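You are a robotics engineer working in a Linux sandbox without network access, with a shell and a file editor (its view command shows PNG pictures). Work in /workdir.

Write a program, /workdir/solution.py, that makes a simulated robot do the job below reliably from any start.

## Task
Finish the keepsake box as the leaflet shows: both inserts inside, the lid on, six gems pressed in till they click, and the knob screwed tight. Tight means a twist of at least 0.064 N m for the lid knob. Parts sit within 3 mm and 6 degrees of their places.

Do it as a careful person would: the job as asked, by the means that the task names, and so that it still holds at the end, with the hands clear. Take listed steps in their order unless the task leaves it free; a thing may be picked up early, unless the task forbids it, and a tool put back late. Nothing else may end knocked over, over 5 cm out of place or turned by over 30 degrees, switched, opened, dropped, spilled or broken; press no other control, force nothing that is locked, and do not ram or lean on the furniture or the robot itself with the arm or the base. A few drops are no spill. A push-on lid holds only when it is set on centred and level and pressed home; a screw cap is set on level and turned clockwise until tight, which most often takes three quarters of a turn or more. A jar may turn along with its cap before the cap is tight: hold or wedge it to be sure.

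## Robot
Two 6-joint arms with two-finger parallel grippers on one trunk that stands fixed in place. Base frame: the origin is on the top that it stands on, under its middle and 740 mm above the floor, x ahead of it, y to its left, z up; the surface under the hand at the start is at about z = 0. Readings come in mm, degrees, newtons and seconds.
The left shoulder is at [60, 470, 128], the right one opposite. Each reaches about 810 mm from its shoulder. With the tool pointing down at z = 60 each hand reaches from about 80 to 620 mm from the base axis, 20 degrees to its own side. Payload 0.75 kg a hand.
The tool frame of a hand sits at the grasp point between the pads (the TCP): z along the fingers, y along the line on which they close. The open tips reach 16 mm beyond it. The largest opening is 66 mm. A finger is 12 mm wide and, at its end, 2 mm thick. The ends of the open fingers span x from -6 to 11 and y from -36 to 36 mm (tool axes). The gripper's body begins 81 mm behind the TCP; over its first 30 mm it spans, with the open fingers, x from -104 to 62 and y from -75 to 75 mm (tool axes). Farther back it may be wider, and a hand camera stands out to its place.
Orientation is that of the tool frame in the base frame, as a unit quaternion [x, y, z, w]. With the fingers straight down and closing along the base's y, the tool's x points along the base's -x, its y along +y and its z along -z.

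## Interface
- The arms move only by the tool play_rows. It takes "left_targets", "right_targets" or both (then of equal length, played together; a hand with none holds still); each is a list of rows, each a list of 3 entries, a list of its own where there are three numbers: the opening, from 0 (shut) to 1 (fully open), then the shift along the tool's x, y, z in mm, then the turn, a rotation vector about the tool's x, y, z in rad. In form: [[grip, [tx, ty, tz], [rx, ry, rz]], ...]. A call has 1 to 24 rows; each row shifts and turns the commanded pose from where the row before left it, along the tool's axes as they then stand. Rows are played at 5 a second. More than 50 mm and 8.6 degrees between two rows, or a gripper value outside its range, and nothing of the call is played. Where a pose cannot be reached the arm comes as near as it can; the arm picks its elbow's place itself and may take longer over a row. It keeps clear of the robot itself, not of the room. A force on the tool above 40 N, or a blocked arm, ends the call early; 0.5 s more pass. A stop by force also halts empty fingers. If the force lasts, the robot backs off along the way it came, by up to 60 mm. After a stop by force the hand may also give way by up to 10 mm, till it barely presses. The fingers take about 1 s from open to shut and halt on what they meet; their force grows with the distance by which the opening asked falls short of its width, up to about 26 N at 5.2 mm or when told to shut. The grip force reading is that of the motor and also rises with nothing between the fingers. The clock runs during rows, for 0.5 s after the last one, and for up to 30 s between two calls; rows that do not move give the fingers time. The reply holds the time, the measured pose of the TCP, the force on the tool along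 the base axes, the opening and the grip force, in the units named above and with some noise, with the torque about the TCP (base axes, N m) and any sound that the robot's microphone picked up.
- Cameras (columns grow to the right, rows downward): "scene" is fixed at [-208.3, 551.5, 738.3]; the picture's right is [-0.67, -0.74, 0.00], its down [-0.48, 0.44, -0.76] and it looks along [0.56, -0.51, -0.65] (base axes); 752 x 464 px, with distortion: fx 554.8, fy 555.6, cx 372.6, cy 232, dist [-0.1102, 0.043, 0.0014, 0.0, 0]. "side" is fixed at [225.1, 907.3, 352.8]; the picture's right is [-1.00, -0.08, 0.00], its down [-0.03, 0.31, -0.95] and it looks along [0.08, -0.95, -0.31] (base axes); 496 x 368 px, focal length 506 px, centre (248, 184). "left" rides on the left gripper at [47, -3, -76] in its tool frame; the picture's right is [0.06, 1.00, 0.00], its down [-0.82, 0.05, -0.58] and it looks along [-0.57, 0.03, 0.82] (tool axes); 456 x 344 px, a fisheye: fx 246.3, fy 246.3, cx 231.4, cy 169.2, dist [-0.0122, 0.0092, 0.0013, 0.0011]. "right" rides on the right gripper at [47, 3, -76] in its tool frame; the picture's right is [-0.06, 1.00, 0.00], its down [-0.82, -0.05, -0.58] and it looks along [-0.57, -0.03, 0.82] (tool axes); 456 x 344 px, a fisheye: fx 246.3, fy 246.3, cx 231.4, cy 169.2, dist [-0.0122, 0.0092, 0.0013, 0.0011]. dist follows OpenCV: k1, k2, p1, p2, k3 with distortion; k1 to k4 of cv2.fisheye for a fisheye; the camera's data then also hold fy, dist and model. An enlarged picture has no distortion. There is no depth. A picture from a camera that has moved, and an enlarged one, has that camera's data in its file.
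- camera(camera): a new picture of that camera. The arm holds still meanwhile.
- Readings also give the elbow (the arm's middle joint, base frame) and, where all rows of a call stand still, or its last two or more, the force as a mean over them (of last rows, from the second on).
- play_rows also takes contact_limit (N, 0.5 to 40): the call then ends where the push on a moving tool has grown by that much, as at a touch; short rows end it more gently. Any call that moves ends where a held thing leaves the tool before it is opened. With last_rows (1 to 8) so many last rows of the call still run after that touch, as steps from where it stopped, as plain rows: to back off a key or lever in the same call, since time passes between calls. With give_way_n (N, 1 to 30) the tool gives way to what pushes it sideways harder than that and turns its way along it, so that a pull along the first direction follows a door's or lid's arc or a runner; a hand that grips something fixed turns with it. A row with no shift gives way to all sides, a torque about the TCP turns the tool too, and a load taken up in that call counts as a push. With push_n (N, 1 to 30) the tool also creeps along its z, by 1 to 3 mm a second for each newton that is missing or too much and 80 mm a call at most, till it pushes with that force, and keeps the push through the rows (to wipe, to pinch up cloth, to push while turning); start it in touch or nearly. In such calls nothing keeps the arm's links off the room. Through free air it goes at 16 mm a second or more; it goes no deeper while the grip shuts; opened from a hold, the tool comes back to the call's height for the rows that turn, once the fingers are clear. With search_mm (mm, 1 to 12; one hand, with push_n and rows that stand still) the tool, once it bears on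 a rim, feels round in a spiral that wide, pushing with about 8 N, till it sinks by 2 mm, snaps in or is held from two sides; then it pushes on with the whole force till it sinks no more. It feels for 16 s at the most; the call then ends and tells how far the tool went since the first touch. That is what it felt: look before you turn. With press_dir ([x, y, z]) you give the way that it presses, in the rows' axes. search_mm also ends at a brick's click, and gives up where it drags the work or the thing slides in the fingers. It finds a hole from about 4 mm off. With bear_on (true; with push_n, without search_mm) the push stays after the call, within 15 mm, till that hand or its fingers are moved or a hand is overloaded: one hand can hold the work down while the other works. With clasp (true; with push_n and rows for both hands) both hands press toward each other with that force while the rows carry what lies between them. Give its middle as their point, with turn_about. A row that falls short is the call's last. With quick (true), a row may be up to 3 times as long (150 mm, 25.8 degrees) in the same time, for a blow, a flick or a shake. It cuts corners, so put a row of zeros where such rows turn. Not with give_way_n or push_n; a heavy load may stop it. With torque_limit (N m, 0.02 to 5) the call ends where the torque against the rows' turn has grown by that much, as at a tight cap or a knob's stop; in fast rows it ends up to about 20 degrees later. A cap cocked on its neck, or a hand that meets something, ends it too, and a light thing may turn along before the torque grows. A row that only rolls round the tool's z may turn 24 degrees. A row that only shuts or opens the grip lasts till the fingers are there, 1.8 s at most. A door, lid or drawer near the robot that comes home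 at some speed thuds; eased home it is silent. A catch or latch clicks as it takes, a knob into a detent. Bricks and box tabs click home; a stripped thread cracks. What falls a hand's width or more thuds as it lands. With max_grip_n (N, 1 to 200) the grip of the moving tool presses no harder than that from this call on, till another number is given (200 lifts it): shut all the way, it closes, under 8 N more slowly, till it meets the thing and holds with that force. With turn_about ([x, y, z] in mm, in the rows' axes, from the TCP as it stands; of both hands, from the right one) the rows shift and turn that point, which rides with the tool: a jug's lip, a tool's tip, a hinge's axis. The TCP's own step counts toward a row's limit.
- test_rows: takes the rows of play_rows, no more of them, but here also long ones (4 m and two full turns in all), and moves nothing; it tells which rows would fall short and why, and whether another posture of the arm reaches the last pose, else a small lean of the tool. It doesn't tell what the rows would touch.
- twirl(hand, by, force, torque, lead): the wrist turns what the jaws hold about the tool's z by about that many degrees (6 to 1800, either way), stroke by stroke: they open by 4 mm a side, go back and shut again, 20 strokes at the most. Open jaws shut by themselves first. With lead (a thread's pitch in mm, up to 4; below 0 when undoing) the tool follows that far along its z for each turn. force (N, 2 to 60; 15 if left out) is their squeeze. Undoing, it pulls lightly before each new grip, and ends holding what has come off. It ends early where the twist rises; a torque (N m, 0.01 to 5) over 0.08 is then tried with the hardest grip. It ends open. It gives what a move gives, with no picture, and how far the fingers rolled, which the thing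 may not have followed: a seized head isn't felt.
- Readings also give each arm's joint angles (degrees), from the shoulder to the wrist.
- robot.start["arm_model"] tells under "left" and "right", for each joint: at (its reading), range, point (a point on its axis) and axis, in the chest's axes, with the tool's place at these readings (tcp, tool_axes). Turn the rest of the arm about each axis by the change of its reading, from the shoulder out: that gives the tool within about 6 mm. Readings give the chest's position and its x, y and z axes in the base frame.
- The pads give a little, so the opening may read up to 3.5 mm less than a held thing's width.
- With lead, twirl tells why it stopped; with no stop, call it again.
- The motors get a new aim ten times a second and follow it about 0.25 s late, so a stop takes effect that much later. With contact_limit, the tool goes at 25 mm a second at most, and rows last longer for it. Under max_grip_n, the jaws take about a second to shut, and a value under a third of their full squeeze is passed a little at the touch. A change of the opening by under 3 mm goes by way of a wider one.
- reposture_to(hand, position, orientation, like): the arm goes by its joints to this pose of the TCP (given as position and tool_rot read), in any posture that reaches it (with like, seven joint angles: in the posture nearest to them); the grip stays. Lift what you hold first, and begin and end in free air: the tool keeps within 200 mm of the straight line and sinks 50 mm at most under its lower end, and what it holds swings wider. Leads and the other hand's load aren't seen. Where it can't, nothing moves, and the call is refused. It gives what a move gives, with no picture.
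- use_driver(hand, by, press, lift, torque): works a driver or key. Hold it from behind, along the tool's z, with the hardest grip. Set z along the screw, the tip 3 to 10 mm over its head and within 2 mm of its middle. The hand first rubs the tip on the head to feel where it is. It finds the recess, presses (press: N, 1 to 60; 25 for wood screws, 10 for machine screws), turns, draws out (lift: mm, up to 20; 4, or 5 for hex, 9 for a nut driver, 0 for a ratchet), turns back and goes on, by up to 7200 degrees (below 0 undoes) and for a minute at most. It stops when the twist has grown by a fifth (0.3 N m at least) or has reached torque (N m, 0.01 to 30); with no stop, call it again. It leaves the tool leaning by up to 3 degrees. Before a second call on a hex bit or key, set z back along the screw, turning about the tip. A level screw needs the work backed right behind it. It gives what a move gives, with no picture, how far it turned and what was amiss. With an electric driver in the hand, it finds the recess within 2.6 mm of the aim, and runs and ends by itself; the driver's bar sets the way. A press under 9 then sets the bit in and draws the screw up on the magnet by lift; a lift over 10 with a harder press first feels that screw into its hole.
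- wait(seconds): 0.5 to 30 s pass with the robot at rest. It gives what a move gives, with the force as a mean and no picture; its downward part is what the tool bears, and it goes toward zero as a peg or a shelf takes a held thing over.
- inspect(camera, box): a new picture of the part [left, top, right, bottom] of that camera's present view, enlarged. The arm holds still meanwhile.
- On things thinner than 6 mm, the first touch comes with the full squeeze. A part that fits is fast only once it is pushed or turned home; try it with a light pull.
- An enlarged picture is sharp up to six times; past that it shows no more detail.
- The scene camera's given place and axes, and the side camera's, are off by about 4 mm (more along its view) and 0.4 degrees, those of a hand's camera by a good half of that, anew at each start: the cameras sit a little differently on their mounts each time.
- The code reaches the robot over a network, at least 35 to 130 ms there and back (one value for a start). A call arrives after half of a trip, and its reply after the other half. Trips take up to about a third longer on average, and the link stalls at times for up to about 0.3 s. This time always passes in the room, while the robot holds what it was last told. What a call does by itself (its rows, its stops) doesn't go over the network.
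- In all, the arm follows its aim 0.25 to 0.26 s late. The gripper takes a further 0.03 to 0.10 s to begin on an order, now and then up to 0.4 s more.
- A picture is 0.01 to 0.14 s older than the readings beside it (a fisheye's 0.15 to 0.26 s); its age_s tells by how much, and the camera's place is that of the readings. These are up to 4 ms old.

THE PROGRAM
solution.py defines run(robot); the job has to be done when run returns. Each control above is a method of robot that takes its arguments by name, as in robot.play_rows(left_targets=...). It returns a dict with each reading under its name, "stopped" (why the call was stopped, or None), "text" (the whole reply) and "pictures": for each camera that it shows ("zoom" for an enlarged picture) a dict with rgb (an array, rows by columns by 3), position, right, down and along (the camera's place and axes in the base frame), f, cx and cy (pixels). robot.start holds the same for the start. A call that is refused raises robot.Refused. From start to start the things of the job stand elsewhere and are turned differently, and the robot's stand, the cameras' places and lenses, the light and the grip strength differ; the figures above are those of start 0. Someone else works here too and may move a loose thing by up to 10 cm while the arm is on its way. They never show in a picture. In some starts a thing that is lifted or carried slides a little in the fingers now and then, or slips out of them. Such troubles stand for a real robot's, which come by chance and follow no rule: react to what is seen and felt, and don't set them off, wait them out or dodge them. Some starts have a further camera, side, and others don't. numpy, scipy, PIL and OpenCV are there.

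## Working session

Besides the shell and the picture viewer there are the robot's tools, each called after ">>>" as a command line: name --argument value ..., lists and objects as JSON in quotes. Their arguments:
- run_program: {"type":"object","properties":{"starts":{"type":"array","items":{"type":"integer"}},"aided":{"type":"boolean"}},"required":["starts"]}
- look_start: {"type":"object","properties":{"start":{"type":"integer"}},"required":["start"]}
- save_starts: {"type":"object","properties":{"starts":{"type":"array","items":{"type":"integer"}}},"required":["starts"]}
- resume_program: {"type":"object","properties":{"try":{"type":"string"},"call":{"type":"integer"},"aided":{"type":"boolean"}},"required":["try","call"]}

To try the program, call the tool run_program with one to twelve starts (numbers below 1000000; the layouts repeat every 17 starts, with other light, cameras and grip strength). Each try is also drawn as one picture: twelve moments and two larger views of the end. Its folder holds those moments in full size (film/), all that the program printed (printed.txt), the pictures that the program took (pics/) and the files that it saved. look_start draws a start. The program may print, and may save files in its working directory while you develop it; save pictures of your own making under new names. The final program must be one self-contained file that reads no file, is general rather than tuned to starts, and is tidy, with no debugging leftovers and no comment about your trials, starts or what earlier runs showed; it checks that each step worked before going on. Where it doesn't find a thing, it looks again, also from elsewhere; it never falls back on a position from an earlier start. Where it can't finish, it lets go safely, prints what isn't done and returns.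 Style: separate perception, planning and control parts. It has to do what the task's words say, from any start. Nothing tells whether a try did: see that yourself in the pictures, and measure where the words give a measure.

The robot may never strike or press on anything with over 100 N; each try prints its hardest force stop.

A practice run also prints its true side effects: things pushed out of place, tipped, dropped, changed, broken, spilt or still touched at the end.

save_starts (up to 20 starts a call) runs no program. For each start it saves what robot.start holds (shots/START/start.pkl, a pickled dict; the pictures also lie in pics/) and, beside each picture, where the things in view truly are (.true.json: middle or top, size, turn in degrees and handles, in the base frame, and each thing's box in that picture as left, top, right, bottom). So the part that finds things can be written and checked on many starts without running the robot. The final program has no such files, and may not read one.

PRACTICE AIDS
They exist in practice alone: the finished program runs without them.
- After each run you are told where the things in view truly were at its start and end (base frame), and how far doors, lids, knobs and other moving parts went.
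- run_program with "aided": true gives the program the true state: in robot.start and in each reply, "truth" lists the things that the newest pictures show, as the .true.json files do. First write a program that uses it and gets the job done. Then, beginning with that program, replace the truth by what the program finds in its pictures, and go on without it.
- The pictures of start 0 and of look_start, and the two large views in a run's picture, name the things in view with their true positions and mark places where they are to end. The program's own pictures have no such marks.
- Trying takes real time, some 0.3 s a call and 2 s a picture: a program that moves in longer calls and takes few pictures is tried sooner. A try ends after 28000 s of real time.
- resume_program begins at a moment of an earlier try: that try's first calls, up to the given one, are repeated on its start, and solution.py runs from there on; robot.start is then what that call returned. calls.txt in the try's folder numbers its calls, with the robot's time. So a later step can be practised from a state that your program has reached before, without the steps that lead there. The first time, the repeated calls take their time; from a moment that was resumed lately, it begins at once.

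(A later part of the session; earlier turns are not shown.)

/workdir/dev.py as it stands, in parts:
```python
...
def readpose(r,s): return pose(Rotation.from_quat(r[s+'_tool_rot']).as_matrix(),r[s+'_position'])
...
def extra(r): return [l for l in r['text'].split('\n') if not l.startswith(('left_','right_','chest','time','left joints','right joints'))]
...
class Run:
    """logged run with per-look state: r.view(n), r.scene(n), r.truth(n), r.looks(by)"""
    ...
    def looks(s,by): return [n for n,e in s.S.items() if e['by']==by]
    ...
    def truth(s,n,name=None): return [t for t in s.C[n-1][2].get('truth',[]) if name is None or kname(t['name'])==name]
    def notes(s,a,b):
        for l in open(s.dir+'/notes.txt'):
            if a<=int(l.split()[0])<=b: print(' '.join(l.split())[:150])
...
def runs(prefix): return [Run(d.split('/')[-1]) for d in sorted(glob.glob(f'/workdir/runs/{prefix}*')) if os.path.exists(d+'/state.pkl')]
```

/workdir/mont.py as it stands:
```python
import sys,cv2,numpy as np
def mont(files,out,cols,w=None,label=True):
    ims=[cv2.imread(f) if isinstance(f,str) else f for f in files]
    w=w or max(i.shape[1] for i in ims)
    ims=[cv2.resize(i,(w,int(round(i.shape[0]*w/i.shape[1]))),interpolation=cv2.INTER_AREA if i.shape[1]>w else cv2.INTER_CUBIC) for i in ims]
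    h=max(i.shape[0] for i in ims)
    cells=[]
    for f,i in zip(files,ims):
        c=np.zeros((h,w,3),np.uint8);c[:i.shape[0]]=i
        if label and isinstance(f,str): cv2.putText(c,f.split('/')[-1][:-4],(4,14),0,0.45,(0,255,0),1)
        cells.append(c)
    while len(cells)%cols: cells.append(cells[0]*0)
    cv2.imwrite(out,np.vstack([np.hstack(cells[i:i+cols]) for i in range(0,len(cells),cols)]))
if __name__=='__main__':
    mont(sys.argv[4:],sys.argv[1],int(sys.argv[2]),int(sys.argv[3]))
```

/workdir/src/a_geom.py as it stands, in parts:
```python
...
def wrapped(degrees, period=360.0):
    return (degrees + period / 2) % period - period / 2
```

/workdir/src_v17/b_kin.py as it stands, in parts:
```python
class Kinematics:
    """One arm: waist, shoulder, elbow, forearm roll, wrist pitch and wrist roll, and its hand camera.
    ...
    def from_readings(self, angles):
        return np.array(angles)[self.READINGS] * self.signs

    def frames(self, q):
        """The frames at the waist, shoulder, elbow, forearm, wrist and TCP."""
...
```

>>> run_program --starts '[68,69,71,74,76,77,79,83]' --aided true

```text
start 68: the program ran to its end; ended at 2056 s after 770 calls; force stops 0; side effects: none; picture: runs/019_start68/film.png
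truly, at the start (base frame, mm): ring insert middle [264.0, 269.0, 20.0], turned -128.0 degrees; earring insert middle [213.0, -136.0, 19.0], turned 92.0 degrees; keepsake box lid middle [393.0, 331.0, 20.0], turned 109.0 degrees; oval gem middle [527.0, -203.0, 6.0], turned -135.0 degrees; oval gem middle [295.0, -22.0, 14.0], turned 38.0 degrees; square gem middle [210.0, -290.0, 14.0], turned -93.0 degrees; square gem middle [474.0, -224.0, 14.0], turned -24.0 degrees; round gem middle [229.0, 3.0, 14.0], turned -153.0 degrees; round gem middle [330.0, -104.0, 14.0], turned -132.0 degrees; lid knob middle [334.0, -392.0, 14.0], turned -29.0 degrees; yellow oval gem middle [320.0, -173.0, 14.0], turned -70.0 degrees; keepsake box middle [370.0, 37.0, 28.0], turned -90.0 degrees; keepsake box project board middle [350.0, 37.0, 4.0], turned -90.0 degrees; red square gem middle [265.0, -228.0, 14.0], turned -70.0 degrees; keepsake box leaflet middle [600.0, 37.0, 133.0], turned -90.0 degrees; pink t-shirt middle [326.0, 577.0, 32.0], its own corners (two of the hem, then the upper outer ends) [[240.0, 562.0, 2.0], [318.0, 581.0, 1.0], [374.0, 478.0, 1.0], [269.0, 650.0, 1.0]], the middle of its top edge [415.0, 549.0, 2.0], 20% lying open
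truly, at the end (base frame, mm): ring insert middle [371.0, 91.0, 26.0], turned -90.0 degrees; earring insert middle [370.0, -12.0, 25.0], turned 90.0 degrees; keepsake box lid middle [370.0, 39.0, 54.0], turned 90.0 degrees; oval gem middle [527.0, -203.0, 6.0], turned -135.0 degrees; oval gem middle [370.0, 75.0, 64.0], turned 91.0 degrees; square gem middle [369.0, -23.0, 64.0], turned -87.0 degrees; square gem middle [370.0, 101.0, 64.0], turned 86.0 degrees; round gem middle [370.0, 126.0, 64.0], turned -166.0 degrees; round gem middle [369.0, -48.0, 64.0], turned -102.0 degrees; lid knob middle [242.0, -369.0, 11.0], turned -40.0 degrees; red square gem middle [265.0, -228.0, 14.0], turned -70.0 degrees; pink t-shirt middle [326.0, 577.0, 32.0], its own corners (two of the hem, then the upper outer ends) [[240.0, 562.0, 2.0], [318.0, 581.0, 1.0], [374.0, 478.0, 1.0], [269.0, 650.0, 1.0]], the middle of its top edge [415.0, 549.0, 2.0], 20% lying open; yellow oval gem middle [320.0, -173.0, 14.0], turned -70.0 degrees; keepsake box middle [370.0, 39.0, 28.0], turned -90.0 degrees; keepsake box project board middle [350.0, 37.0, 4.0], turned -90.0 degrees
Fitting the right oval gem: no hand can take the oval gem where it lies.
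Fitting the right oval gem: no hand can take the oval gem where it lies.
Fitting the right oval gem: the oval gem isn't where it was.
Fitting the right oval gem: the oval gem isn't where it was.
Fitting the right oval gem: the oval gem isn't where it was.
Fitting the knob: the knob isn't where it was.
Fitting the knob: the knob isn't where it was.
Fitting the knob: the fingers missed the knob.
Fitting the knob: the hand was stopped on its way.
Fitting the knob: the hand was stopped on its way.
Not done: the right oval gem, the knob.

start 69: the program ran to its end; ended at 1913 s after 779 calls; force stops 0; side effects: none; picture: runs/019_start69/film.png
truly, at the start (base frame, mm): ring insert middle [278.0, 351.0, 20.0], turned 105.0 degrees; earring insert middle [167.0, -109.0, 16.0], turned 33.0 degrees; keepsake box lid middle [499.0, 360.0, 20.0], turned -1.0 degrees; oval gem middle [435.0, 14.0, 14.0], turned -30.0 degrees; oval gem middle [465.0, -88.0, 14.0], turned -12.0 degrees; square gem middle [294.0, -3.0, 14.0], turned 54.0 degrees; square gem middle [348.0, -74.0, 14.0], turned 145.0 degrees; round gem middle [239.0, 81.0, 14.0], turned 105.0 degrees; round gem middle [484.0, -263.0, 14.0], turned 2.0 degrees; lid knob middle [227.0, -10.0, 22.0], turned -21.0 degrees; yellow oval gem middle [320.0, -123.0, 14.0], turned -70.0 degrees; keepsake box middle [370.0, 87.0, 28.0], turned -90.0 degrees; red square gem middle [265.0, -178.0, 14.0], turned -70.0 degrees; keepsake box project board middle [350.0, 87.0, 4.0], turned -90.0 degrees; keepsake box leaflet middle [600.0, 87.0, 133.0], turned -90.0 degrees
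truly, at the end (base frame, mm): ring insert middle [372.0, 137.0, 26.0], turned 93.0 degrees; earring insert middle [377.0, 33.0, 25.0], turned -87.0 degrees; keepsake box lid middle [374.0, 85.0, 54.0], turned -87.0 degrees; oval gem middle [372.0, 121.0, 64.0], turned 93.0 degrees; oval gem middle [376.0, 49.0, 64.0], turned -86.0 degrees; square gem middle [371.0, 147.0, 64.0], turned 2.0 degrees; square gem middle [378.0, 23.0, 64.0], turned 3.0 degrees; round gem middle [369.0, 172.0, 64.0], turned 98.0 degrees; round gem middle [379.0, -1.0, 65.0], turned -116.0 degrees; lid knob middle [374.0, 85.0, 71.0], turned 4.0 degrees; red square gem middle [265.0, -178.0, 14.0], turned -70.0 degrees; pink t-shirt middle [326.0, 626.0, 32.0], its own corners (two of the hem, then the upper outer ends) [[241.0, 612.0, 2.0], [318.0, 630.0, 1.0], [374.0, 528.0, 1.0], [269.0, 700.0, 1.0]], the middle of its top edge [416.0, 599.0, 2.0], 20% lying open; yellow oval gem middle [320.0, -123.0, 14.0], turned -70.0 degrees; keepsake box project board middle [350.0, 87.0, 4.0], turned -90.0 degrees; keepsake box middle [375.0, 85.0, 28.0], turned -87.0 degrees
Fitting the left oval gem: the oval gem isn't where it was.
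Fitting the right square gem: the square gem isn't where it was.
Fitting the right round gem: no hand can take the round gem where it lies.
Fitting the right round gem: no hand reaches the lid.
Fitting the right round gem: no hand reaches the lid.
Fitting the right round gem: no hand reaches the lid.
Fitting the right round gem: no hand reaches the lid.
Not done: the right round gem.

start 71: the program ran to its end; ended at 1612 s after 661 calls; force stops 0; side effects: none; picture: runs/019_start71/film.png
truly, at the start (base frame, mm): ring insert middle [218.0, 71.0, 20.0], turned 63.0 degrees; earring insert middle [264.0, -305.0, 19.0], turned 12.0 degrees; keepsake box lid middle [261.0, 245.0, 20.0], turned -23.0 degrees; oval gem middle [240.0, -166.0, 14.0], turned -29.0 degrees; oval gem middle [221.0, -71.0, 14.0], turned 149.0 degrees; square gem middle [145.0, 21.0, 6.0], turned 132.0 degrees; square gem middle [442.0, -145.0, 14.0], turned -155.0 degrees; round gem middle [115.0, -157.0, 6.0], turned -147.0 degrees; round gem middle [490.0, -276.0, 14.0], turned -92.0 degrees; lid knob middle [342.0, -220.0, 22.0], turned 117.0 degrees; yellow oval gem middle [320.0, -173.0, 14.0], turned -70.0 degrees; red square gem middle [265.0, -228.0, 14.0], turned -70.0 degrees; keepsake box middle [370.0, 37.0, 28.0], turned -90.0 degrees; keepsake box project board middle [350.0, 37.0, 4.0], turned -90.0 degrees; keepsake box leaflet middle [609.0, 1.0, 133.0], turned -90.0 degrees
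truly, at the end (base frame, mm): ring insert middle [410.0, 13.0, 26.0], turned -35.0 degrees; earring insert middle [323.0, 70.0, 25.0], turned -35.0 degrees; keepsake box lid middle [367.0, 41.0, 54.0], turned 145.0 degrees; oval gem middle [337.0, 62.0, 64.0], turned -33.0 degrees; oval gem middle [396.0, 21.0, 64.0], turned -35.0 degrees; square gem middle [418.0, 6.0, 64.0], turned -35.0 degrees; square gem middle [316.0, 77.0, 64.0], turned 143.0 degrees; round gem middle [438.0, -8.0, 64.0], turned 3.0 degrees; round gem middle [295.0, 91.0, 64.0], turned 174.0 degrees; lid knob middle [367.0, 41.0, 71.0], turned -7.0 degrees; red square gem middle [265.0, -228.0, 14.0], turned -70.0 degrees; pink t-shirt middle [326.0, 576.0, 32.0], its own corners (two of the hem, then the upper outer ends) [[241.0, 562.0, 2.0], [318.0, 580.0, 1.0], [374.0, 478.0, 1.0], [269.0, 650.0, 1.0]], the middle of its top edge [416.0, 549.0, 2.0], 20% lying open; yellow oval gem middle [320.0, -173.0, 14.0], turned -70.0 degrees; keepsake box middle [367.0, 42.0, 28.0], turned 145.0 degrees; keepsake box project board middle [350.0, 37.0, 4.0], turned -90.0 degrees
Fitting the knob: the lid isn't where it was.
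The keepsake box is finished.

start 74: the program ran to its end; ended at 1628 s after 692 calls; force stops 0; side effects: none; picture: runs/019_start74/film.png
truly, at the start (base frame, mm): ring insert middle [166.0, 253.0, 20.0], turned 70.0 degrees; earring insert middle [391.0, -307.0, 19.0], turned -73.0 degrees; keepsake box lid middle [316.0, 310.0, 20.0], turned 116.0 degrees; oval gem middle [140.0, 91.0, 8.0], turned -105.0 degrees; oval gem middle [99.0, -198.0, 6.0], turned 47.0 degrees; square gem middle [245.0, -359.0, 6.0], turned -11.0 degrees; square gem middle [333.0, -208.0, 14.0], turned -147.0 degrees; round gem middle [316.0, -103.0, 14.0], turned -60.0 degrees; round gem middle [218.0, -298.0, 14.0], turned 164.0 degrees; lid knob middle [167.0, -88.0, 22.0], turned 82.0 degrees; keepsake box middle [320.0, 37.0, 28.0], turned -90.0 degrees; yellow oval gem middle [270.0, -173.0, 14.0], turned -70.0 degrees; keepsake box project board middle [300.0, 37.0, 4.0], turned -90.0 degrees; red square gem middle [215.0, -228.0, 14.0], turned -70.0 degrees; keepsake box leaflet middle [553.0, 124.0, 133.0], turned -90.0 degrees
truly, at the end (base frame, mm): ring insert middle [319.0, 86.0, 26.0], turned 89.0 degrees; earring insert middle [319.0, -17.0, 25.0], turned -90.0 degrees; keepsake box lid middle [318.0, 35.0, 54.0], turned 90.0 degrees; oval gem middle [319.0, 71.0, 64.0], turned -88.0 degrees; oval gem middle [318.0, -1.0, 64.0], turned -92.0 degrees; square gem middle [318.0, -27.0, 64.0], turned 93.0 degrees; square gem middle [319.0, 97.0, 64.0], turned 180.0 degrees; round gem middle [319.0, 122.0, 64.0], turned -127.0 degrees; round gem middle [318.0, -52.0, 64.0], turned -153.0 degrees; lid knob middle [318.0, 35.0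, 71.0], turned 52.0 degrees; pink t-shirt middle [276.0, 577.0, 32.0], its own corners (two of the hem, then the upper outer ends) [[190.0, 562.0, 2.0], [268.0, 581.0, 1.0], [324.0, 478.0, 1.0], [219.0, 650.0, 1.0]], the middle of its top edge [365.0, 549.0, 2.0], 20% lying open; red square gem middle [215.0, -228.0, 14.0], turned -70.0 degrees; yellow oval gem middle [270.0, -173.0, 14.0], turned -70.0 degrees; keepsake box middle [318.0, 35.0, 28.0], turned -91.0 degrees; keepsake box project board middle [300.0, 37.0, 4.0], turned -90.0 degrees; keepsake box leaflet middle [553.0, 124.0, 133.0], turned -90.0 degrees
Fitting the left oval gem: the oval gem slipped out of the fingers.
Fitting the left round gem: the round gem isn't where it was.
The keepsake box is finished.

start 76: the program ran to its end; ended at 1716 s after 707 calls; force stops 0; side effects: none; picture: runs/019_start76/film.png
truly, at the start (base frame, mm): ring insert middle [403.0, 74.0, 20.0], turned -110.0 degrees; earring insert middle [152.0, -50.0, 19.0], turned -86.0 degrees; keepsake box lid middle [234.0, 360.0, 20.0], turned -88.0 degrees; oval gem middle [354.0, -190.0, 14.0], turned -77.0 degrees; oval gem middle [351.0, -62.0, 14.0], turned -154.0 degrees; square gem middle [409.0, -250.0, 14.0], turned -13.0 degrees; square gem middle [197.0, 107.0, 14.0], turned -179.0 degrees; round gem middle [208.0, -258.0, 14.0], turned 72.0 degrees; round gem middle [351.0, -299.0, 6.0], turned -11.0 degrees; lid knob middle [409.0, -81.0, 22.0], turned 69.0 degrees; yellow oval gem middle [270.0, -123.0, 14.0], turned -70.0 degrees; keepsake box middle [320.0, 87.0, 28.0], turned -90.0 degrees; keepsake box project board middle [300.0, 87.0, 4.0], turned -90.0 degrees;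 red square gem middle [215.0, -178.0, 14.0], turned -70.0 degrees; keepsake box leaflet middle [553.0, 87.0, 133.0], turned -89.0 degrees
truly, at the end (base frame, mm): ring insert middle [320.0, 138.0, 26.0], turned -91.0 degrees; earring insert middle [319.0, 34.0, 25.0], turned 90.0 degrees; keepsake box lid middle [319.0, 86.0, 54.0], turned -90.0 degrees; oval gem middle [319.0, 50.0, 64.0], turned -87.0 degrees; oval gem middle [320.0, 122.0, 64.0], turned 92.0 degrees; square gem middle [319.0, 24.0, 64.0], turned -90.0 degrees; square gem middle [320.0, 148.0, 64.0], turned -180.0 degrees; round gem middle [320.0, 173.0, 64.0], turned 104.0 degrees; round gem middle [319.0, -1.0, 64.0], turned -48.0 degrees; lid knob middle [319.0, 86.0, 71.0], turned 42.0 degrees; pink t-shirt middle [276.0, 627.0, 32.0], its own corners (two of the hem, then the upper outer ends) [[190.0, 612.0, 2.0], [267.0, 631.0, 1.0], [324.0, 528.0, 1.0], [219.0, 700.0, 1.0]], the middle of its top edge [365.0, 599.0, 2.0], 20% lying open; red square gem middle [215.0, -178.0, 14.0], turned -70.0 degrees; yellow oval gem middle [270.0, -123.0, 14.0], turned -70.0 degrees; keepsake box middle [319.0, 86.0, 28.0], turned -91.0 degrees; keepsake box project board middle [300.0, 87.0, 4.0], turned -90.0 degrees
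Fitting the right round gem: the round gem isn't where it was.
The keepsake box is finished.

start 77: the program ran to its end; ended at 2017 s after 840 calls; force stops 0; side effects: none; picture: runs/019_start77/film.png
truly, at the start (base frame, mm): ring insert middle [289.0, 309.0, 20.0], turned 59.0 degrees; earring insert middle [447.0, -366.0, 19.0], turned 90.0 degrees; keepsake box lid middle [402.0, 254.0, 20.0], turned 87.0 degrees; oval gem middle [268.0, -379.0, 12.0], turned 15.0 degrees; oval gem middle [268.0, -149.0, 14.0], turned -122.0 degrees; square gem middle [208.0, -247.0, 14.0], turned 27.0 degrees; square gem middle [531.0, -314.0, 6.0], turned -137.0 degrees; round gem middle [447.0, -43.0, 14.0], turned 52.0 degrees; round gem middle [153.0, -212.0, 6.0], turned 106.0 degrees; lid knob middle [313.0, -104.0, 22.0], turned 88.0 degrees; yellow oval gem middle [320.0, -223.0, 14.0], turned -70.0 degrees; keepsake box middle [370.0, -13.0, 28.0], turned -90.0 degrees; red square gem middle [265.0, -278.0, 14.0], turned -70.0 degrees; keepsake box project board middle [350.0, -13.0, 4.0], turned -90.0 degrees; keepsake box leaflet middle [605.0, -14.0, 133.0], turned -89.0 degrees; pink t-shirt middle [326.0, 526.0, 32.0], its own corners (two of the hem, then the upper outer ends) [[241.0, 512.0, 2.0], [318.0, 530.0, 1.0], [374.0, 428.0, 1.0], [269.0, 600.0, 1.0]], the middle of its top edge [416.0, 499.0, 2.0], 20% lying open
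truly, at the end (base frame, mm): ring insert middle [371.0, 38.0, 26.0], turned 90.0 degrees; earring insert middle [370.0, -64.0, 25.0], turned 89.0 degrees; keepsake box lid middle [370.0, -13.0, 54.0], turned 90.0 degrees; oval gem middle [370.0, -49.0, 64.0], turned -95.0 degrees; oval gem middle [370.0, 23.0, 64.0], turned 90.0 degrees; square gem middle [370.0, 49.0, 64.0], turned -1.0 degrees; square gem middle [370.0, -75.0, 64.0], turned 1.0 degrees; round gem middle [370.0, 74.0, 64.0], turned -7.0 degrees; round gem middle [369.0, -100.0, 64.0], turned 117.0 degrees; lid knob middle [370.0, -13.0, 71.0], turned 144.0 degrees; red square gem middle [265.0, -278.0, 14.0], turned -70.0 degrees; pink t-shirt middle [326.0, 526.0, 32.0], its own corners (two of the hem, then the upper outer ends) [[241.0, 512.0, 2.0], [318.0, 530.0, 1.0], [374.0, 428.0, 1.0], [269.0, 600.0, 1.0]], the middle of its top edge [416.0, 499.0, 2.0], 20% lying open; yellow oval gem middle [320.0, -223.0, 14.0], turned -70.0 degrees
Fitting the right square gem: the square gem won't lie so that it can be fitted.
Fitting the knob: the knob slipped out of the fingers.
The keepsake box is finished.

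start 79: the program ran to its end; ended at 1784 s after 709 calls; force stops 1, the hardest at 40 N; side effects: none; picture: runs/019_start79/film.png
truly, at the start (base frame, mm): ring insert middle [278.0, 195.0, 20.0], turned -28.0 degrees; earring insert middle [289.0, -393.0, 19.0], turned 171.0 degrees; keepsake box lid middle [475.0, 248.0, 20.0], turned 177.0 degrees; oval gem middle [526.0, -394.0, 6.0], turned 155.0 degrees; oval gem middle [411.0, -211.0, 14.0], turned -35.0 degrees; square gem middle [219.0, -218.0, 14.0], turned -106.0 degrees; square gem middle [449.0, -45.0, 14.0], turned 26.0 degrees; round gem middle [332.0, -490.0, 6.0], turned -28.0 degrees; round gem middle [455.0, -208.0, 14.0], turned -33.0 degrees; lid knob middle [172.0, -231.0, 14.0], turned -162.0 degrees; keepsake box middle [370.0, -63.0, 28.0], turned -90.0 degrees; keepsake box project board middle [350.0, -63.0, 4.0], turned -90.0 degrees; yellow oval gem middle [320.0, -273.0, 14.0], turned -70.0 degrees; red square gem middle [265.0, -328.0, 14.0], turned -70.0 degrees; keepsake box leaflet middle [608.0, -48.0, 133.0], turned -89.0 degrees; pink t-shirt middle [326.0, 476.0, 32.0], its own corners (two of the hem, then the upper outer ends) [[241.0, 462.0, 2.0], [318.0, 480.0, 1.0], [374.0, 378.0, 1.0], [269.0, 550.0, 1.0]], the middle of its top edge [416.0, 449.0, 2.0], 20% lying open
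truly, at the end (base frame, mm): ring insert middle [368.0, -7.0, 26.0], turned -90.0 degrees; earring insert middle [368.0, -110.0, 25.0], turned -90.0 degrees; keepsake box lid middle [367.0, -58.0, 54.0], turned 90.0 degrees; oval gem middle [367.0, -94.0, 64.0], turned -92.0 degrees; oval gem middle [367.0, -22.0, 64.0], turned 86.0 degrees; square gem middle [367.0, -120.0, 64.0], turned -92.0 degrees; square gem middle [367.0, 4.0, 64.0], turned -180.0 degrees; round gem middle [367.0, -145.0, 64.0], turned 72.0 degrees; round gem middle [367.0, 29.0, 64.0], turned -94.0 degrees; lid knob middle [172.0, -231.0, 14.0], turned -162.0 degrees; red square gem middle [265.0, -328.0, 14.0], turned -70.0 degrees; pink t-shirt middle [326.0, 476.0, 32.0], its own corners (two of the hem, then the upper outer ends) [[241.0, 462.0, 2.0], [318.0, 480.0, 1.0], [374.0, 378.0, 1.0], [269.0, 550.0, 1.0]], the middle of its top edge [416.0, 449.0, 2.0], 20% lying open; yellow oval gem middle [320.0, -273.0, 14.0], turned -70.0 degrees; keepsake box project board middle [350.0, -63.0, 4.0], turned -90.0 degrees; keepsake box middle [367.0, -58.0, 28.0], turned -90.0 degrees
Fitting the left round gem: the round gem isn't where it was.
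Fitting the knob: the hand was stopped on its way.
Fitting the knob: the hand was stopped on its way.
Fitting the knob: the hand was stopped on its way.
Fitting the knob: the hand was stopped on its way.
Fitting the knob: the hand was stopped on its way.
Not done: the knob.

start 83: the program ran to its end; ended at 1352 s after 584 calls; force stops 0; side effects: none; picture: runs/019_start83/film.png
truly, at the start (base frame, mm): ring insert middle [265.0, 349.0, 20.0], turned 88.0 degrees; earring insert middle [299.0, -256.0, 19.0], turned 25.0 degrees; keepsake box lid middle [386.0, 327.0, 20.0], turned -94.0 degrees; oval gem middle [180.0, -32.0, 14.0], turned 140.0 degrees; oval gem middle [158.0, -314.0, 6.0], turned 40.0 degrees; square gem middle [422.0, 58.0, 14.0], turned 83.0 degrees; square gem middle [232.0, 121.0, 14.0], turned -74.0 degrees; round gem middle [372.0, 164.0, 14.0], turned -167.0 degrees; round gem middle [223.0, -5.0, 14.0], turned -137.0 degrees; lid knob middle [423.0, 23.0, 22.0], turned -5.0 degrees; keepsake box middle [320.0, 87.0, 28.0], turned -90.0 degrees; yellow oval gem middle [270.0, -123.0, 14.0], turned -70.0 degrees; keepsake box project board middle [300.0, 87.0, 4.0], turned -90.0 degrees; red square gem middle [215.0, -178.0, 14.0], turned -70.0 degrees; keepsake box leaflet middle [561.0, 39.0, 133.0], turned -89.0 degrees; pink t-shirt middle [276.0, 626.0, 32.0], its own corners (two of the hem, then the upper outer ends) [[191.0, 612.0, 2.0], [268.0, 630.0, 1.0], [324.0, 528.0, 1.0], [219.0, 700.0, 1.0]], the middle of its top edge [366.0, 599.0, 2.0], 20% lying open
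truly, at the end (base frame, mm): ring insert middle [319.0, 138.0, 26.0], turned 90.0 degrees; earring insert middle [318.0, 36.0, 25.0], turned 90.0 degrees; keepsake box lid middle [317.0, 86.0, 54.0], turned -90.0 degrees; oval gem middle [318.0, 122.0, 64.0], turned -90.0 degrees; oval gem middle [317.0, 50.0, 64.0], turned 89.0 degrees; square gem middle [317.0, 24.0, 64.0], turned 89.0 degrees; square gem middle [318.0, 148.0, 64.0], turned -92.0 degrees; round gem middle [318.0, 173.0, 64.0], turned 105.0 degrees; round gem middle [317.0, -1.0, 64.0], turned -129.0 degrees; lid knob middle [317.0, 86.0, 71.0], turned -101.0 degrees; pink t-shirt middle [276.0, 626.0, 32.0], its own corners (two of the hem, then the upper outer ends) [[191.0, 612.0, 2.0], [268.0, 630.0, 1.0], [324.0, 528.0, 1.0], [219.0, 700.0, 1.0]], the middle of its top edge [366.0, 599.0, 2.0], 20% lying open; red square gem middle [215.0, -178.0, 14.0], turned -70.0 degrees; yellow oval gem middle [270.0, -123.0, 14.0], turned -70.0 degrees; keepsake box middle [318.0, 86.0, 28.0], turned -90.0 degrees; keepsake box project board middle [300.0, 87.0, 4.0], turned -90.0 degrees
The keepsake box is finished.
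```

```bash
cd /workdir && cp -r src src_v19; for s in 68 69 71 74 76 77 79 83; do echo == $s; grep -n "SETBACK\|SEATED\|REPLY" runs/019_start$s/notes.txt | cut -d: -f2- | cut -c1-110 | grep -v "snap None\|insert True\|the lid True"; done
```

```text
== 68
178 SEATED? the left oval gem True [372.0, 74.0, 65.0] 0 90.00
193 SETBACK the right oval gem no hand can take the oval gem where it lies
225 SEATED? the right oval gem False [371.0, 74.0, 64.0] 0 90.00
232 SETBACK the right oval gem no hand can take the oval gem where it lies
262 SEATED? the right oval gem False [371.0, 74.0, 64.0] 0 90.00
276 SETBACK the right oval gem the oval gem isn't where it was
305 SEATED? the right oval gem False [371.0, 74.0, 64.0] 0 90.00
318 SETBACK the right oval gem the oval gem isn't where it was
349 SEATED? the right oval gem False [371.0, 74.0, 64.0] 0 90.00
362 SETBACK the right oval gem the oval gem isn't where it was
429 SEATED? the left square gem True [372.0, 100.0, 65.0] 0 86.00
473 SEATED? the right square gem True [370.0, -24.0, 65.0] 0 -88.00
514 SEATED? the left round gem True [370.0, 126.0, 65.0] 0 -166.00
561 SEATED? the right round gem True [369.0, -50.0, 65.0] 22 -102.00
570 SETBACK the knob the knob isn't where it was
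601 SEATED? the knob False [245.0, -367.0, 11.0] 74 -37.00
625 SETBACK the knob the knob isn't where it was
664 SEATED? the knob False [242.0, -369.0, 11.0] 76 -40.00
675 REPLY right None None ["right hand out of reach, approached as far as the arm can: row 4 (row 4: the arm w
677 SETBACK the knob the fingers missed the knob
710 SEATED? the knob False [242.0, -369.0, 11.0] 76 -40.00
723 REPLY right None None ["right hand out of reach, approached as far as the arm can: row 10 (row 10: the arm
723 SETBACK the knob the hand was stopped on its way
754 SEATED? the knob False [242.0, -369.0, 11.0] 76 -40.00
767 REPLY right None None ["right hand out of reach, approached as far as the arm can: row 8 (row 8: the arm w
767 SETBACK the knob the hand was stopped on its way
== 69
158 SETBACK the left oval gem the oval gem isn't where it was
188 SEATED? the left oval gem False [435.0, 14.0, 14.0] 0 -30.00
260 SEATED? the left oval gem True [371.0, 122.0, 65.0] 0 93.00
327 SEATED? the right oval gem True [375.0, 51.0, 65.0] 0 -86.00
361 SEATED? the left square gem True [369.0, 148.0, 65.0] 0 2.00
370 SETBACK the right square gem the square gem isn't where it was
400 SEATED? the right square gem False [305.0, -42.0, 14.0] 0 157.00
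440 SEATED? the right square gem True [376.0, 25.0, 65.0] 0 3.00
485 SEATED? the left round gem True [367.0, 176.0, 66.0] 26 97.00
501 SETBACK the right round gem no hand can take the round gem where it lies
531 SEATED? the right round gem False [368.0, 173.0, 64.0] 0 98.00
569 SEATED? the right round gem True [379.0, 1.0, 66.0] 24 -116.00
569 SETBACK the right round gem no hand reaches the lid
601 SEATED? the right round gem True [379.0, 1.0, 66.0] 24 -116.00
601 SETBACK the right round gem no hand reaches the lid
630 SEATED? the right round gem True [379.0, 1.0, 66.0] 24 -116.00
630 SETBACK the right round gem no hand reaches the lid
660 SEATED? the right round gem True [379.0, 1.0, 66.0] 24 -116.00
660 SETBACK the right round gem no hand reaches the lid
700 SEATED? the knob True [374.0, 85.0, 74.0] 0 -162.00
774 REPLY left None stopped in row 3 (left hand): the torque grew by the amount asked; the commanded pose is n
== 71
189 SEATED? the left oval gem True [357.0, 75.0, 65.0] 0 94.00
234 SEATED? the right oval gem True [363.0, 3.0, 65.0] 0 97.00
311 SEATED? the right square gem True [365.0, -24.0, 66.0] 10 -86.00
382 SEATED? the left round gem True [353.0, 126.0, 65.0] 0 132.00
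430 SEATED? the right round gem True [367.0, -50.0, 66.0] 27 -55.00
509 SEATED? the knob True [361.0, 39.0, 74.0] 0 -44.00
603 SETBACK the knob the lid isn't where it was
633 SEATED? the knob True [367.0, 42.0, 71.0] 0 -12.00
643 REPLY left None stopped in row 3 (left hand): the torque grew by the amount asked; the commanded pose is n
656 REPLY left None stopped in row 3 (left hand): the torque grew by the amount asked; the commanded pose is n
== 74
158 REPLY left None stopped in row 9 (left hand): the held thing left the tool; the commanded pose is now the 
158 SETBACK the left oval gem the oval gem slipped out of the fingers
188 SEATED? the left oval gem False [91.0, 109.0, 6.0] 0 -165.00
226 SEATED? the left oval gem True [318.0, 72.0, 65.0] 0 -88.00
326 SEATED? the left square gem True [318.0, 98.0, 65.0] 0 180.00
374 SEATED? the right square gem True [317.0, -26.0, 65.0] 0 93.00
385 SETBACK the left round gem the round gem isn't where it was
414 SEATED? the left round gem False [232.0, -108.0, 14.0] 0 -56.00
483 SEATED? the left round gem True [319.0, 124.0, 65.0] 20 -129.00
529 SEATED? the right round gem True [317.0, -53.0, 65.0] 0 -153.00
601 SEATED? the knob True [318.0, 34.0, 74.0] 0 -113.00
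675 REPLY left None stopped in row 3 (left hand): the torque grew by the amount asked; the commanded pose is n
687 REPLY left None stopped in row 3 (left hand): the torque grew by the amount asked; the commanded pose is n
== 76
260 SEATED? the right oval gem True [317.0, 47.0, 65.0] 11 -86.00
306 SEATED? the left square gem True [320.0, 148.0, 66.0] 10 -180.00
354 SEATED? the right square gem True [320.0, 23.0, 65.0] 0 -90.00
426 SEATED? the left round gem True [320.0, 171.0, 65.0] 0 105.00
435 SETBACK the right round gem the round gem isn't where it was
463 SEATED? the right round gem False [320.0, 171.0, 64.0] 0 105.00
549 SEATED? the right round gem True [319.0, -3.0, 65.0] 0 -48.00
625 SEATED? the knob True [319.0, 85.0, 74.0] 0 -114.00
702 REPLY left None stopped in row 3 (left hand): the torque grew by the amount asked; the commanded pose is n
== 77
211 SEATED? the left oval gem True [371.0, 22.0, 65.0] 0 89.00
329 SEATED? the left square gem True [370.0, 48.0, 65.0] 0 -1.00
473 SETBACK the right square gem the square gem won't lie so that it can be fitted
502 SEATED? the right square gem False [370.0, 48.0, 64.0] 0 -1.00
539 SEATED? the right square gem True [369.0, -76.0, 65.0] 0 1.00
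610 SEATED? the left round gem True [371.0, 73.0, 65.0] 0 -7.00
659 SEATED? the right round gem True [369.0, -102.0, 65.0] 23 119.00
686 REPLY right None stopped in row 9 (right hand): the held thing left the tool; the commanded pose is now th
686 SETBACK the knob the knob slipped out of the fingers
713 SEATED? the knob False [310.0, -109.0, 22.0] 0 84.00
752 SEATED? the knob True [370.0, -13.0, 74.0] 0 -21.00
825 REPLY right None stopped in row 5 (right hand): the torque grew by the amount asked; the commanded pose is
835 REPLY right None stopped in row 5 (right hand): the torque grew by the amount asked; the commanded pose is
== 79
185 SEATED? the left oval gem True [369.0, -22.0, 65.0] 11 86.00
291 SEATED? the right oval gem True [367.0, -94.0, 65.0] 0 -92.00
371 SEATED? the left square gem True [367.0, 4.0, 65.0] 0 -180.00
414 SEATED? the right square gem True [367.0, -120.0, 65.0] 0 -92.00
462 SETBACK the left round gem the round gem isn't where it was
493 SEATED? the left round gem False [270.0, 41.0, 14.0] 0 -63.00
542 REPLY right None stopped in row 1 (right hand): the force on the tool passed its limit at 40 N (the readin
563 SEATED? the right round gem True [367.0, -145.0, 65.0] 0 72.00
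573 REPLY right None None ["right hand out of reach, approached as far as the arm can: row 11 (row 11: the arm
573 SETBACK the knob the hand was stopped on its way
601 SEATED? the knob False [172.0, -231.0, 14.0] 0 -162.00
606 REPLY right None None ["right hand out of reach, approached as far as the arm can: row 10 (row 10: the arm
606 SETBACK the knob the hand was stopped on its way
634 SEATED? the knob False [172.0, -231.0, 14.0] 0 -162.00
639 REPLY right None None ["right hand out of reach, approached as far as the arm can: row 14 (row 14: the arm
639 SETBACK the knob the hand was stopped on its way
668 SEATED? the knob False [172.0, -231.0, 14.0] 0 -162.00
673 REPLY right None None ["right hand out of reach, approached as far as the arm can: row 11 (row 11: the arm
673 SETBACK the knob the hand was stopped on its way
701 SEATED? the knob False [172.0, -231.0, 14.0] 0 -162.00
706 REPLY right None None ["right hand out of reach, approached as far as the arm can: row 13 (row 13: the arm
706 SETBACK the knob the hand was stopped on its way
== 83
194 SEATED? the left oval gem True [317.0, 122.0, 65.0] 9 -89.00
264 SEATED? the right oval gem True [318.0, 50.0, 65.0] 0 89.00
306 SEATED? the left square gem True [319.0, 148.0, 65.0] 0 -92.00
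343 SEATED? the right square gem True [319.0, 24.0, 65.0] 0 89.00
385 SEATED? the left round gem True [318.0, 173.0, 65.0] 0 105.00
426 SEATED? the right round gem True [319.0, -2.0, 65.0] 12 -129.00
494 SEATED? the knob True [318.0, 86.0, 74.0] 0 99.00
569 REPLY left None stopped in row 3 (left hand): the torque grew by the amount asked; the commanded pose is n
579 REPLY left None stopped in row 3 (left hand): the torque grew by the amount asked; the commanded pose is n
```

```bash
cd /workdir && grep -h "out of reach" runs/019_start68/notes.txt runs/019_start79/notes.txt | cut -c1-330 | sed -n '1,2p;4,5p'; for s in 71 83; do echo == $s; awk '$1>=485' runs/019_start$s/notes.txt | grep "roll\|stroke\|gripped\|at knob\|fit lid\|sunk" | python3 -c "
import sys
o=''
for l in sys.stdin:
    w=l.split()
    if w[1]=='roll': o+=' %d:%s%s'%(float(w[2]),w[3],'!' if w[5]=='True' else '')
    else:
        if o: print('   ',o);o=''
        print(' '.join(w)[:100])
"; done
```

```text
675 REPLY right None None ["right hand out of reach, approached as far as the arm can: row 4 (row 4: the arm would meet the robot's body; short by 3.0 mm and 1.0 degrees)"]
723 REPLY right None None ["right hand out of reach, approached as far as the arm can: row 10 (row 10: the arm would meet the robot's body; short by 8.0 mm and 1.0 degrees)"]
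573 REPLY right None None ["right hand out of reach, approached as far as the arm can: row 11 (row 11: the arm would meet the robot's body; short by 7.0 mm and 0.0 degrees)"]
606 REPLY right None None ["right hand out of reach, approached as far as the arm can: row 10 (row 10: the arm would meet the robot's body; short by 8.0 mm and 0.0 degrees)"]
== 71
486 fit lid 0.83 0.76 274 [-1.03 1.2 2.14 0.35 0.72 -0.41]
488 fit lid 0.90 0.85 230 [-0.27 -0.12 0.08 -0.12 0.45 0.01]
496 sunk [ 0.19 -0.27 -1.52 0.59 0.39 0.1 ]
     38:0.15 78:0.09 118:0.11 158:0.15 159:0.15
512 fit lid 0.85 0.78 281 [ 0.56 0.58 1.64 0.35 -0.26 0.11]
515 at knob [ 0.04 0.36 -2.61 0.01 0.23 0.15]
516 gripped 22.50 23.60
     -112:0.10 -72:0.14 -32:0.13 7:0.14 47:0.13 88:0.13 127:0.08 159:0.14
526 stroke 311.62 False [-1.36 0.15 -3.81] 22.30
532 fit lid 0.85 0.82 270 [-0. 0.45 1.85 0.3 -0.21 -0.22]
540 at knob [-1.32 0.26 -2.51 0.45 0.44 0.04]
541 gripped 22.90 23.60
     -111:0.12 -71:0.12 -31:0.11 8:0.12 48:0.14 88:0.08 128:0.12 159:0.13
551 stroke 311.40 False [-1.42 -0.73 -3.81] 22.90
557 fit lid 0.90 0.86 268 [-0.14 0.06 1.56 0.26 -0.2 0.09]
564 at knob [ 0.23 1.66 -3.14 0.44 0.02 -0.04]
565 gripped 22.50 23.60
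     -112:0.13 -71:0.12 -31:0.11 7:0.17 47:0.11 87:0.10 127:0.19 159:0.21
575 stroke 311.18 False [-1.67 0.25 -5.84] 22.70
581 fit lid 0.82 0.76 281 [-0.34 0.97 1.77 0.4 -0.26 -0.32]
586 at knob [-0.89 0.12 -1.76 0.23 -0.16 -0.04]
587 gripped 22.70 23.60
     -111:0.28 -71:0.20 -32:0.40 8:0.40 47:0.46 87:0.42 127:0.46 159:0.40
597 stroke 311.11 False [ 1.25 2.67 -11.76] 20.80
603 fit lid 0.01 0.00 280 [ 2.45 0.16 -0.27 -0.01 0.01 -0.21]
635 fit lid 0.86 0.73 323 [ 0.17 0.2 1.56 -0.44 -0.12 0.02]
640 at knob [-1.15 0.52 0.09 -0.01 0.03 0.11]
641 gripped 22.30 23.60
     -144:-0.21!
643 stroke 6.35 True [-1.04 1.61 -3.91] 22.70
647 fit lid 0.79 0.69 360 [-0.74 -0.62 1.79 -0.33 -0.04 0.36]
653 at knob [ 0.62 0.84 -0.14 -0.13 -0.05 -0.01]
654 gripped 22.50 23.60
     -139:-0.23!
656 stroke 11.64 True [ 0.72 1.04 -2.05] 22.70
== 83
     81:0.07 121:0.14 159:0.14
498 fit lid 0.74 0.61 359 [-0.7 1.15 2.93 -0.52 0.22 0.1 ]
502 at knob [-1.64 0.14 -2.1 0.13 0.17 -0.18]
503 gripped 22.80 23.60
     -119:0.10 -78:0.11 -38:0.09 1:0.12 41:0.12 80:0.15 121:0.11 159:0.16
513 stroke 318.51 False [ 0.11 -0.26 -4.13] 22.80
519 fit lid 0.84 0.81 328 [ 0.34 -0.12 3.08 -0.53 0.22 -0.05]
523 at knob [ 1.13 -0.74 0.05 -0.5 0.12 -0.13]
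524 gripped 22.40 23.60
     -118:0.11 -78:0.12 -38:0.12 1:0.09 41:0.13 81:0.16 121:0.11 160:0.07
534 stroke 318.03 False [ 1.07 -0.33 -1.59] 22.40
540 fit lid 0.79 0.70 356 [ 0.71 0.33 3.09 -0.47 0.29 -0. ]
546 at knob [-0.07 -0.42 -0.47 -0.06 -0.08 -0.04]
547 gripped 22.70 23.60
     -119:0.14 -79:0.04 -38:0.06 1:0.14 41:0.10 81:0.03 121:0.19 159:0.22
557 stroke 318.06 False [-0.09 -0.6 -3.99] 22.70
563 fit lid 0.88 0.84 301 [-0.64 0.01 3.03 -0.56 0.23 -0.28]
566 at knob [-1.25 0.7 -0.79 0.1 0.08 -0.09]
567 gripped 22.60 23.60
     -147:-0.21!
569 stroke 10.95 True [ 0.34 1.4 -2.59] 22.60
573 fit lid 0.85 0.80 345 [-0.45 -0.46 3.09 -0.61 0.24 0.17]
576 at knob [-0.41 0.32 -1.45 0.3 0.06 0.47]
577 gripped 22.60 23.60
     -139:-0.24!
579 stroke 19.07 True [ 0.88 1.03 -3.84] 22.70
```

```bash
cd /workdir && cat > t49.py <<'E'
from dev import *
for r in runs(sys.argv[1]):
    o=[]
    for n in r.looks('reach_onto'):
        K,L=r.truth(n,'knob'),r.truth(n,'lid')
        if K and L and K[0]['centre'][2]>60: o.append('%d z%d k%d l%d'%(n,K[0]['centre'][2],wrapped(K[0]['yaw']-L[0]['yaw']),L[0]['yaw']))
    print(r.name[-3:],' | '.join(o))
    o='';S=[]
    for l in open(r.dir+'/notes.txt'):
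        w=l.split()
        if w[1]=='roll': o+=' %d%s'%(100*float(w[3]),'!' if w[5]=='True' else '')
        elif w[1]=='stroke': S.append(o+' (%d)'%float(w[2]));o=''
    print('    ',' |'.join(S))
E
python3 t49.py 019; python3 - <<'E'
from dev import *
r=Run('019_start71')
for n in (587,588,589,590,641,642,643):
    nm,kw,x=r.C[n-1];print(n,x['left_moment'],x['left_wrist_force'],x['left_joint angles'][-1],x['left_grip_force'],extra(x)[:3])
E
```

```text
t68 
     
t69 703 z74 k-76 l-86 | 725 z73 k-32 l-87 | 747 z72 k10 l-87 | 767 z71 k84 l-87
      11 11 15 12 12 13 16 15 13 14 16 14 (317) | 11 15 11 18 17 17 15 13 (317) | 14 13 13 13 14 13 23 30 (318) | -21! (11)
t71 512 z74 k41 l-85 | 532 z73 k90 l-85 | 557 z72 k139 l-85 | 581 z71 k-157 l-86 | 603 z71 k-157 l145 | 635 z71 k-157 l145 | 647 z71 k-150 l145
      15 9 11 15 15 10 14 13 14 13 13 8 14 (311) | 12 12 11 12 14 8 12 13 (311) | 13 12 11 17 11 10 19 21 (311) | 28 20 40 40 46 42 46 40 (311) | -21! (6) | -23! (11)
t74 605 z74 k157 l90 | 626 z73 k-162 l90 | 647 z72 k-117 l90 | 668 z71 k-43 l89 | 679 z71 k-43 l90
      14 11 11 12 14 8 5 5 16 13 13 12 (319) | 12 11 9 11 12 12 8 8 (318) | 10 9 13 11 7 12 24 23 (318) | -18! (13) | -21! (14)
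t76 629 z74 k-23 l-91 | 650 z73 k21 l-91 | 672 z72 k68 l-91 | 692 z71 k132 l-91
      10 11 10 11 7 10 9 9 11 11 10 12 (315) | 11 7 9 9 9 12 12 13 (315) | 11 12 8 11 11 9 16 31 (316) | -20! (17)
t77 755 z74 k-111 l90 | 775 z73 k-58 l90 | 798 z72 k-8 l90 | 819 z71 k54 l89 | 829 z71 k54 l90
      13 11 9 10 8 11 7 8 13 11 14 12 14 (312) | 11 11 13 13 11 12 9 8 (312) | 8 13 14 11 12 12 14 16 (312) | -19! (24) | -15! (25)
t79 
     
t83 498 z74 k-171 l-90 | 519 z73 k-129 l-90 | 540 z72 k-85 l-90 | 563 z71 k-12 l-91 | 573 z71 k-12 l-90
      12 7 14 14 10 11 9 12 12 15 11 16 (318) | 11 12 12 9 13 16 11 7 (318) | 14 4 6 14 10 3 19 22 (318) | -21! (10) | -24! (19)
587 [0.0, 0.2, 0.05] [-2.5, 3.3, 0.6] 151.3 17.5 []
588 [-0.13, -0.17, 0.11] [-8.0, 9.9, 6.9] 151.3 17.4 []
589 [0.08, 0.0, 0.28] [-0.6, -1.0, 9.3] 111.6 17.8 []
590 [0.07, 0.11, 0.2] [3.3, -4.7, 7.5] 71.8 19.6 []
641 [0.03, 0.18, 0.02] [-1.5, 2.3, 1.9] 151.2 17.8 []
642 [-0.17, -0.11, 0.03] [-7.1, 8.6, 8.5] 151.2 17.6 []
643 [-0.23, -0.05, -0.21] [-1.8, 3.3, 0.0] 144.8 19.7 ['stopped in row 3 (left hand): the torque grew by the amount asked; the commanded pose is now the measured one']
```

```bash
cd /workdir && python3 - <<'E'
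from dev import *
for nm,ns in (('019_start68',(675,723,767)),('019_start79',(573,606,639,673,706))):
    r=Run(nm);K=Kinematics(r.st,'right')
    for n in ns:
        x=r.C[n-1][2];T=readpose(x,'right');q=K.from_readings(x['right_joint angles']);print(n,T[:3,3],'x',T[:3,0],'z',T[:3,2],q,'wrist',K.frames(q)[4][:3,3],x['right_grip_width'])
r=Run('019_start79');r.notes(564,573);r.notes(530,545)
for r in runs('019'):
    print(r.name[-2:],[max(x[s+'_grip_force'] for n,k,x in r.C if isinstance(x,dict) and s+'_grip_force' in x) for s in('left','right')],end=';')
print(r.st['arm_model'].keys(), [k for k in r.st.keys()])
E
```

```text
675 [ 239.7 -356.1   39.4] x [0.87 0.31 0.39] z [ 0.46 -0.17 -0.87] [  59.1  -17.6  154.2  -41.9   45.8 -106.4] wrist [ 148.52 -322.25  214.09] 37.8
723 [ 239.  -353.2   38.5] x [0.87 0.33 0.37] z [ 0.44 -0.16 -0.89] [  58.3  -17.5  153.8  -40.1   45.  -110.1] wrist [ 151.46 -322.08  215.23] 32.0
767 [ 240.4 -360.9   47.6] x [0.85 0.33 0.41] z [ 0.48 -0.17 -0.86] [  59.4  -20.4  154.9  -42.7   47.4 -107.6] wrist [ 144.21 -327.78  219.76] 32.0
573 [ 201.9 -357.6   73. ] x [ 0.2  -0.67 -0.72] z [-0.22  0.68 -0.7 ] [  -7.3  -14.3  151.7   43.    71.9 -138.9] wrist [ 245.14 -493.72  212.46] 65.8
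606 [ 206.3 -360.1   69.6] x [ 0.18 -0.68 -0.71] z [-0.22  0.67 -0.71] [  -7.4  -12.9  150.9   42.4   71.3 -138. ] wrist [ 250.19 -494.7   210.66] 65.8
639 [ 206.5 -361.7   69.9] x [ 0.19 -0.68 -0.71] z [-0.23  0.67 -0.71] [  -7.5  -12.5  150.4   41.8   71.7 -138.5] wrist [ 252.65 -495.36  211.06] 65.8
673 [ 206.1 -361.    71.8] x [ 0.18 -0.68 -0.71] z [-0.22  0.67 -0.71] [  -7.7  -13.3  150.7   42.1   71.9 -137.9] wrist [ 250.25 -495.72  212.7 ] 65.8
706 [ 202.8 -360.3   73.2] x [ 0.19 -0.67 -0.71] z [-0.23  0.68 -0.7 ] [  -7.6  -13.7  151.    42.1   72.5 -138.3] wrist [ 248.56 -495.16  212.97] 65.8
565 fit lid 0.69 0.60 181 [-0.2 0.4 1.95 -0.45 0. 0.01]
566 poised 1 0.71 [ 0.03 -0.21 0.05]
568 REPLY right snap None []
568 tip press [ 0.95 0.39 0.28 0.02 -0.32 -0. ] 1
571 examine knob right [0.62 0.38 0.2 ] [ 0.03 179.59 74.23]
573 REPLY right None None ["right hand out of reach, approached as far as the arm can: row 11 (row 11: the arm would meet the robot's body; short by 7
573 SETBACK the knob the hand was stopped on its way
532 fit round gem 0.69 0.47 150 [ 2.35 -0.03 -4.48 0.07 -0.64 0.1 ]
534 poised 2 0.16 [ 0.02 -0.03 0.19]
535 fit round gem 0.52 0.48 374 [-0.03 -0.17 1.43 -0.19 -0.5 -0.08]
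535 poised 0 0.94 [0.19 0.17 0.26]
541 lowered [2.59 0.09 1.61 0.23 0.17 0.12]
542 REPLY right None stopped in row 1 (right hand): the force on the tool passed its limit at 40 N (the readings are from after the stop); the command
542 gripped 13.60 15.00
544 fit round gem 0.60 0.54 138 [ 0.47 -0.04 -0.11 -0.16 -0.86 -0.08]
544 hold [ 2.08 -0.28 1.68 0.36 -1.04 0.2 ] 13.60
68 [20.8, 20.7];69 [33.7, 33.7];71 [33.8, 33.8];74 [33.7, 33.8];76 [33.7, 33.9];77 [23.4, 23.8];79 [33.6, 33.9];83 [29.6, 29.7];dict_keys(['left', 'right']) ['stopped', 'text', 'time', 'left_position', 'left_tool_rot', 'left_wrist_force', 'left_moment', 'left_grip_width', 'left_grip_force', 'left_joint angles', 'left_elbow', 'right_position', 'right_tool_rot', 'right_wrist_force', 'right_moment', 'right_grip_width', 'right_grip_force', 'right_joint angles', 'right_elbow', 'chest position', 'chest axes', 'truth', 'pictures', 'arm_model']
```

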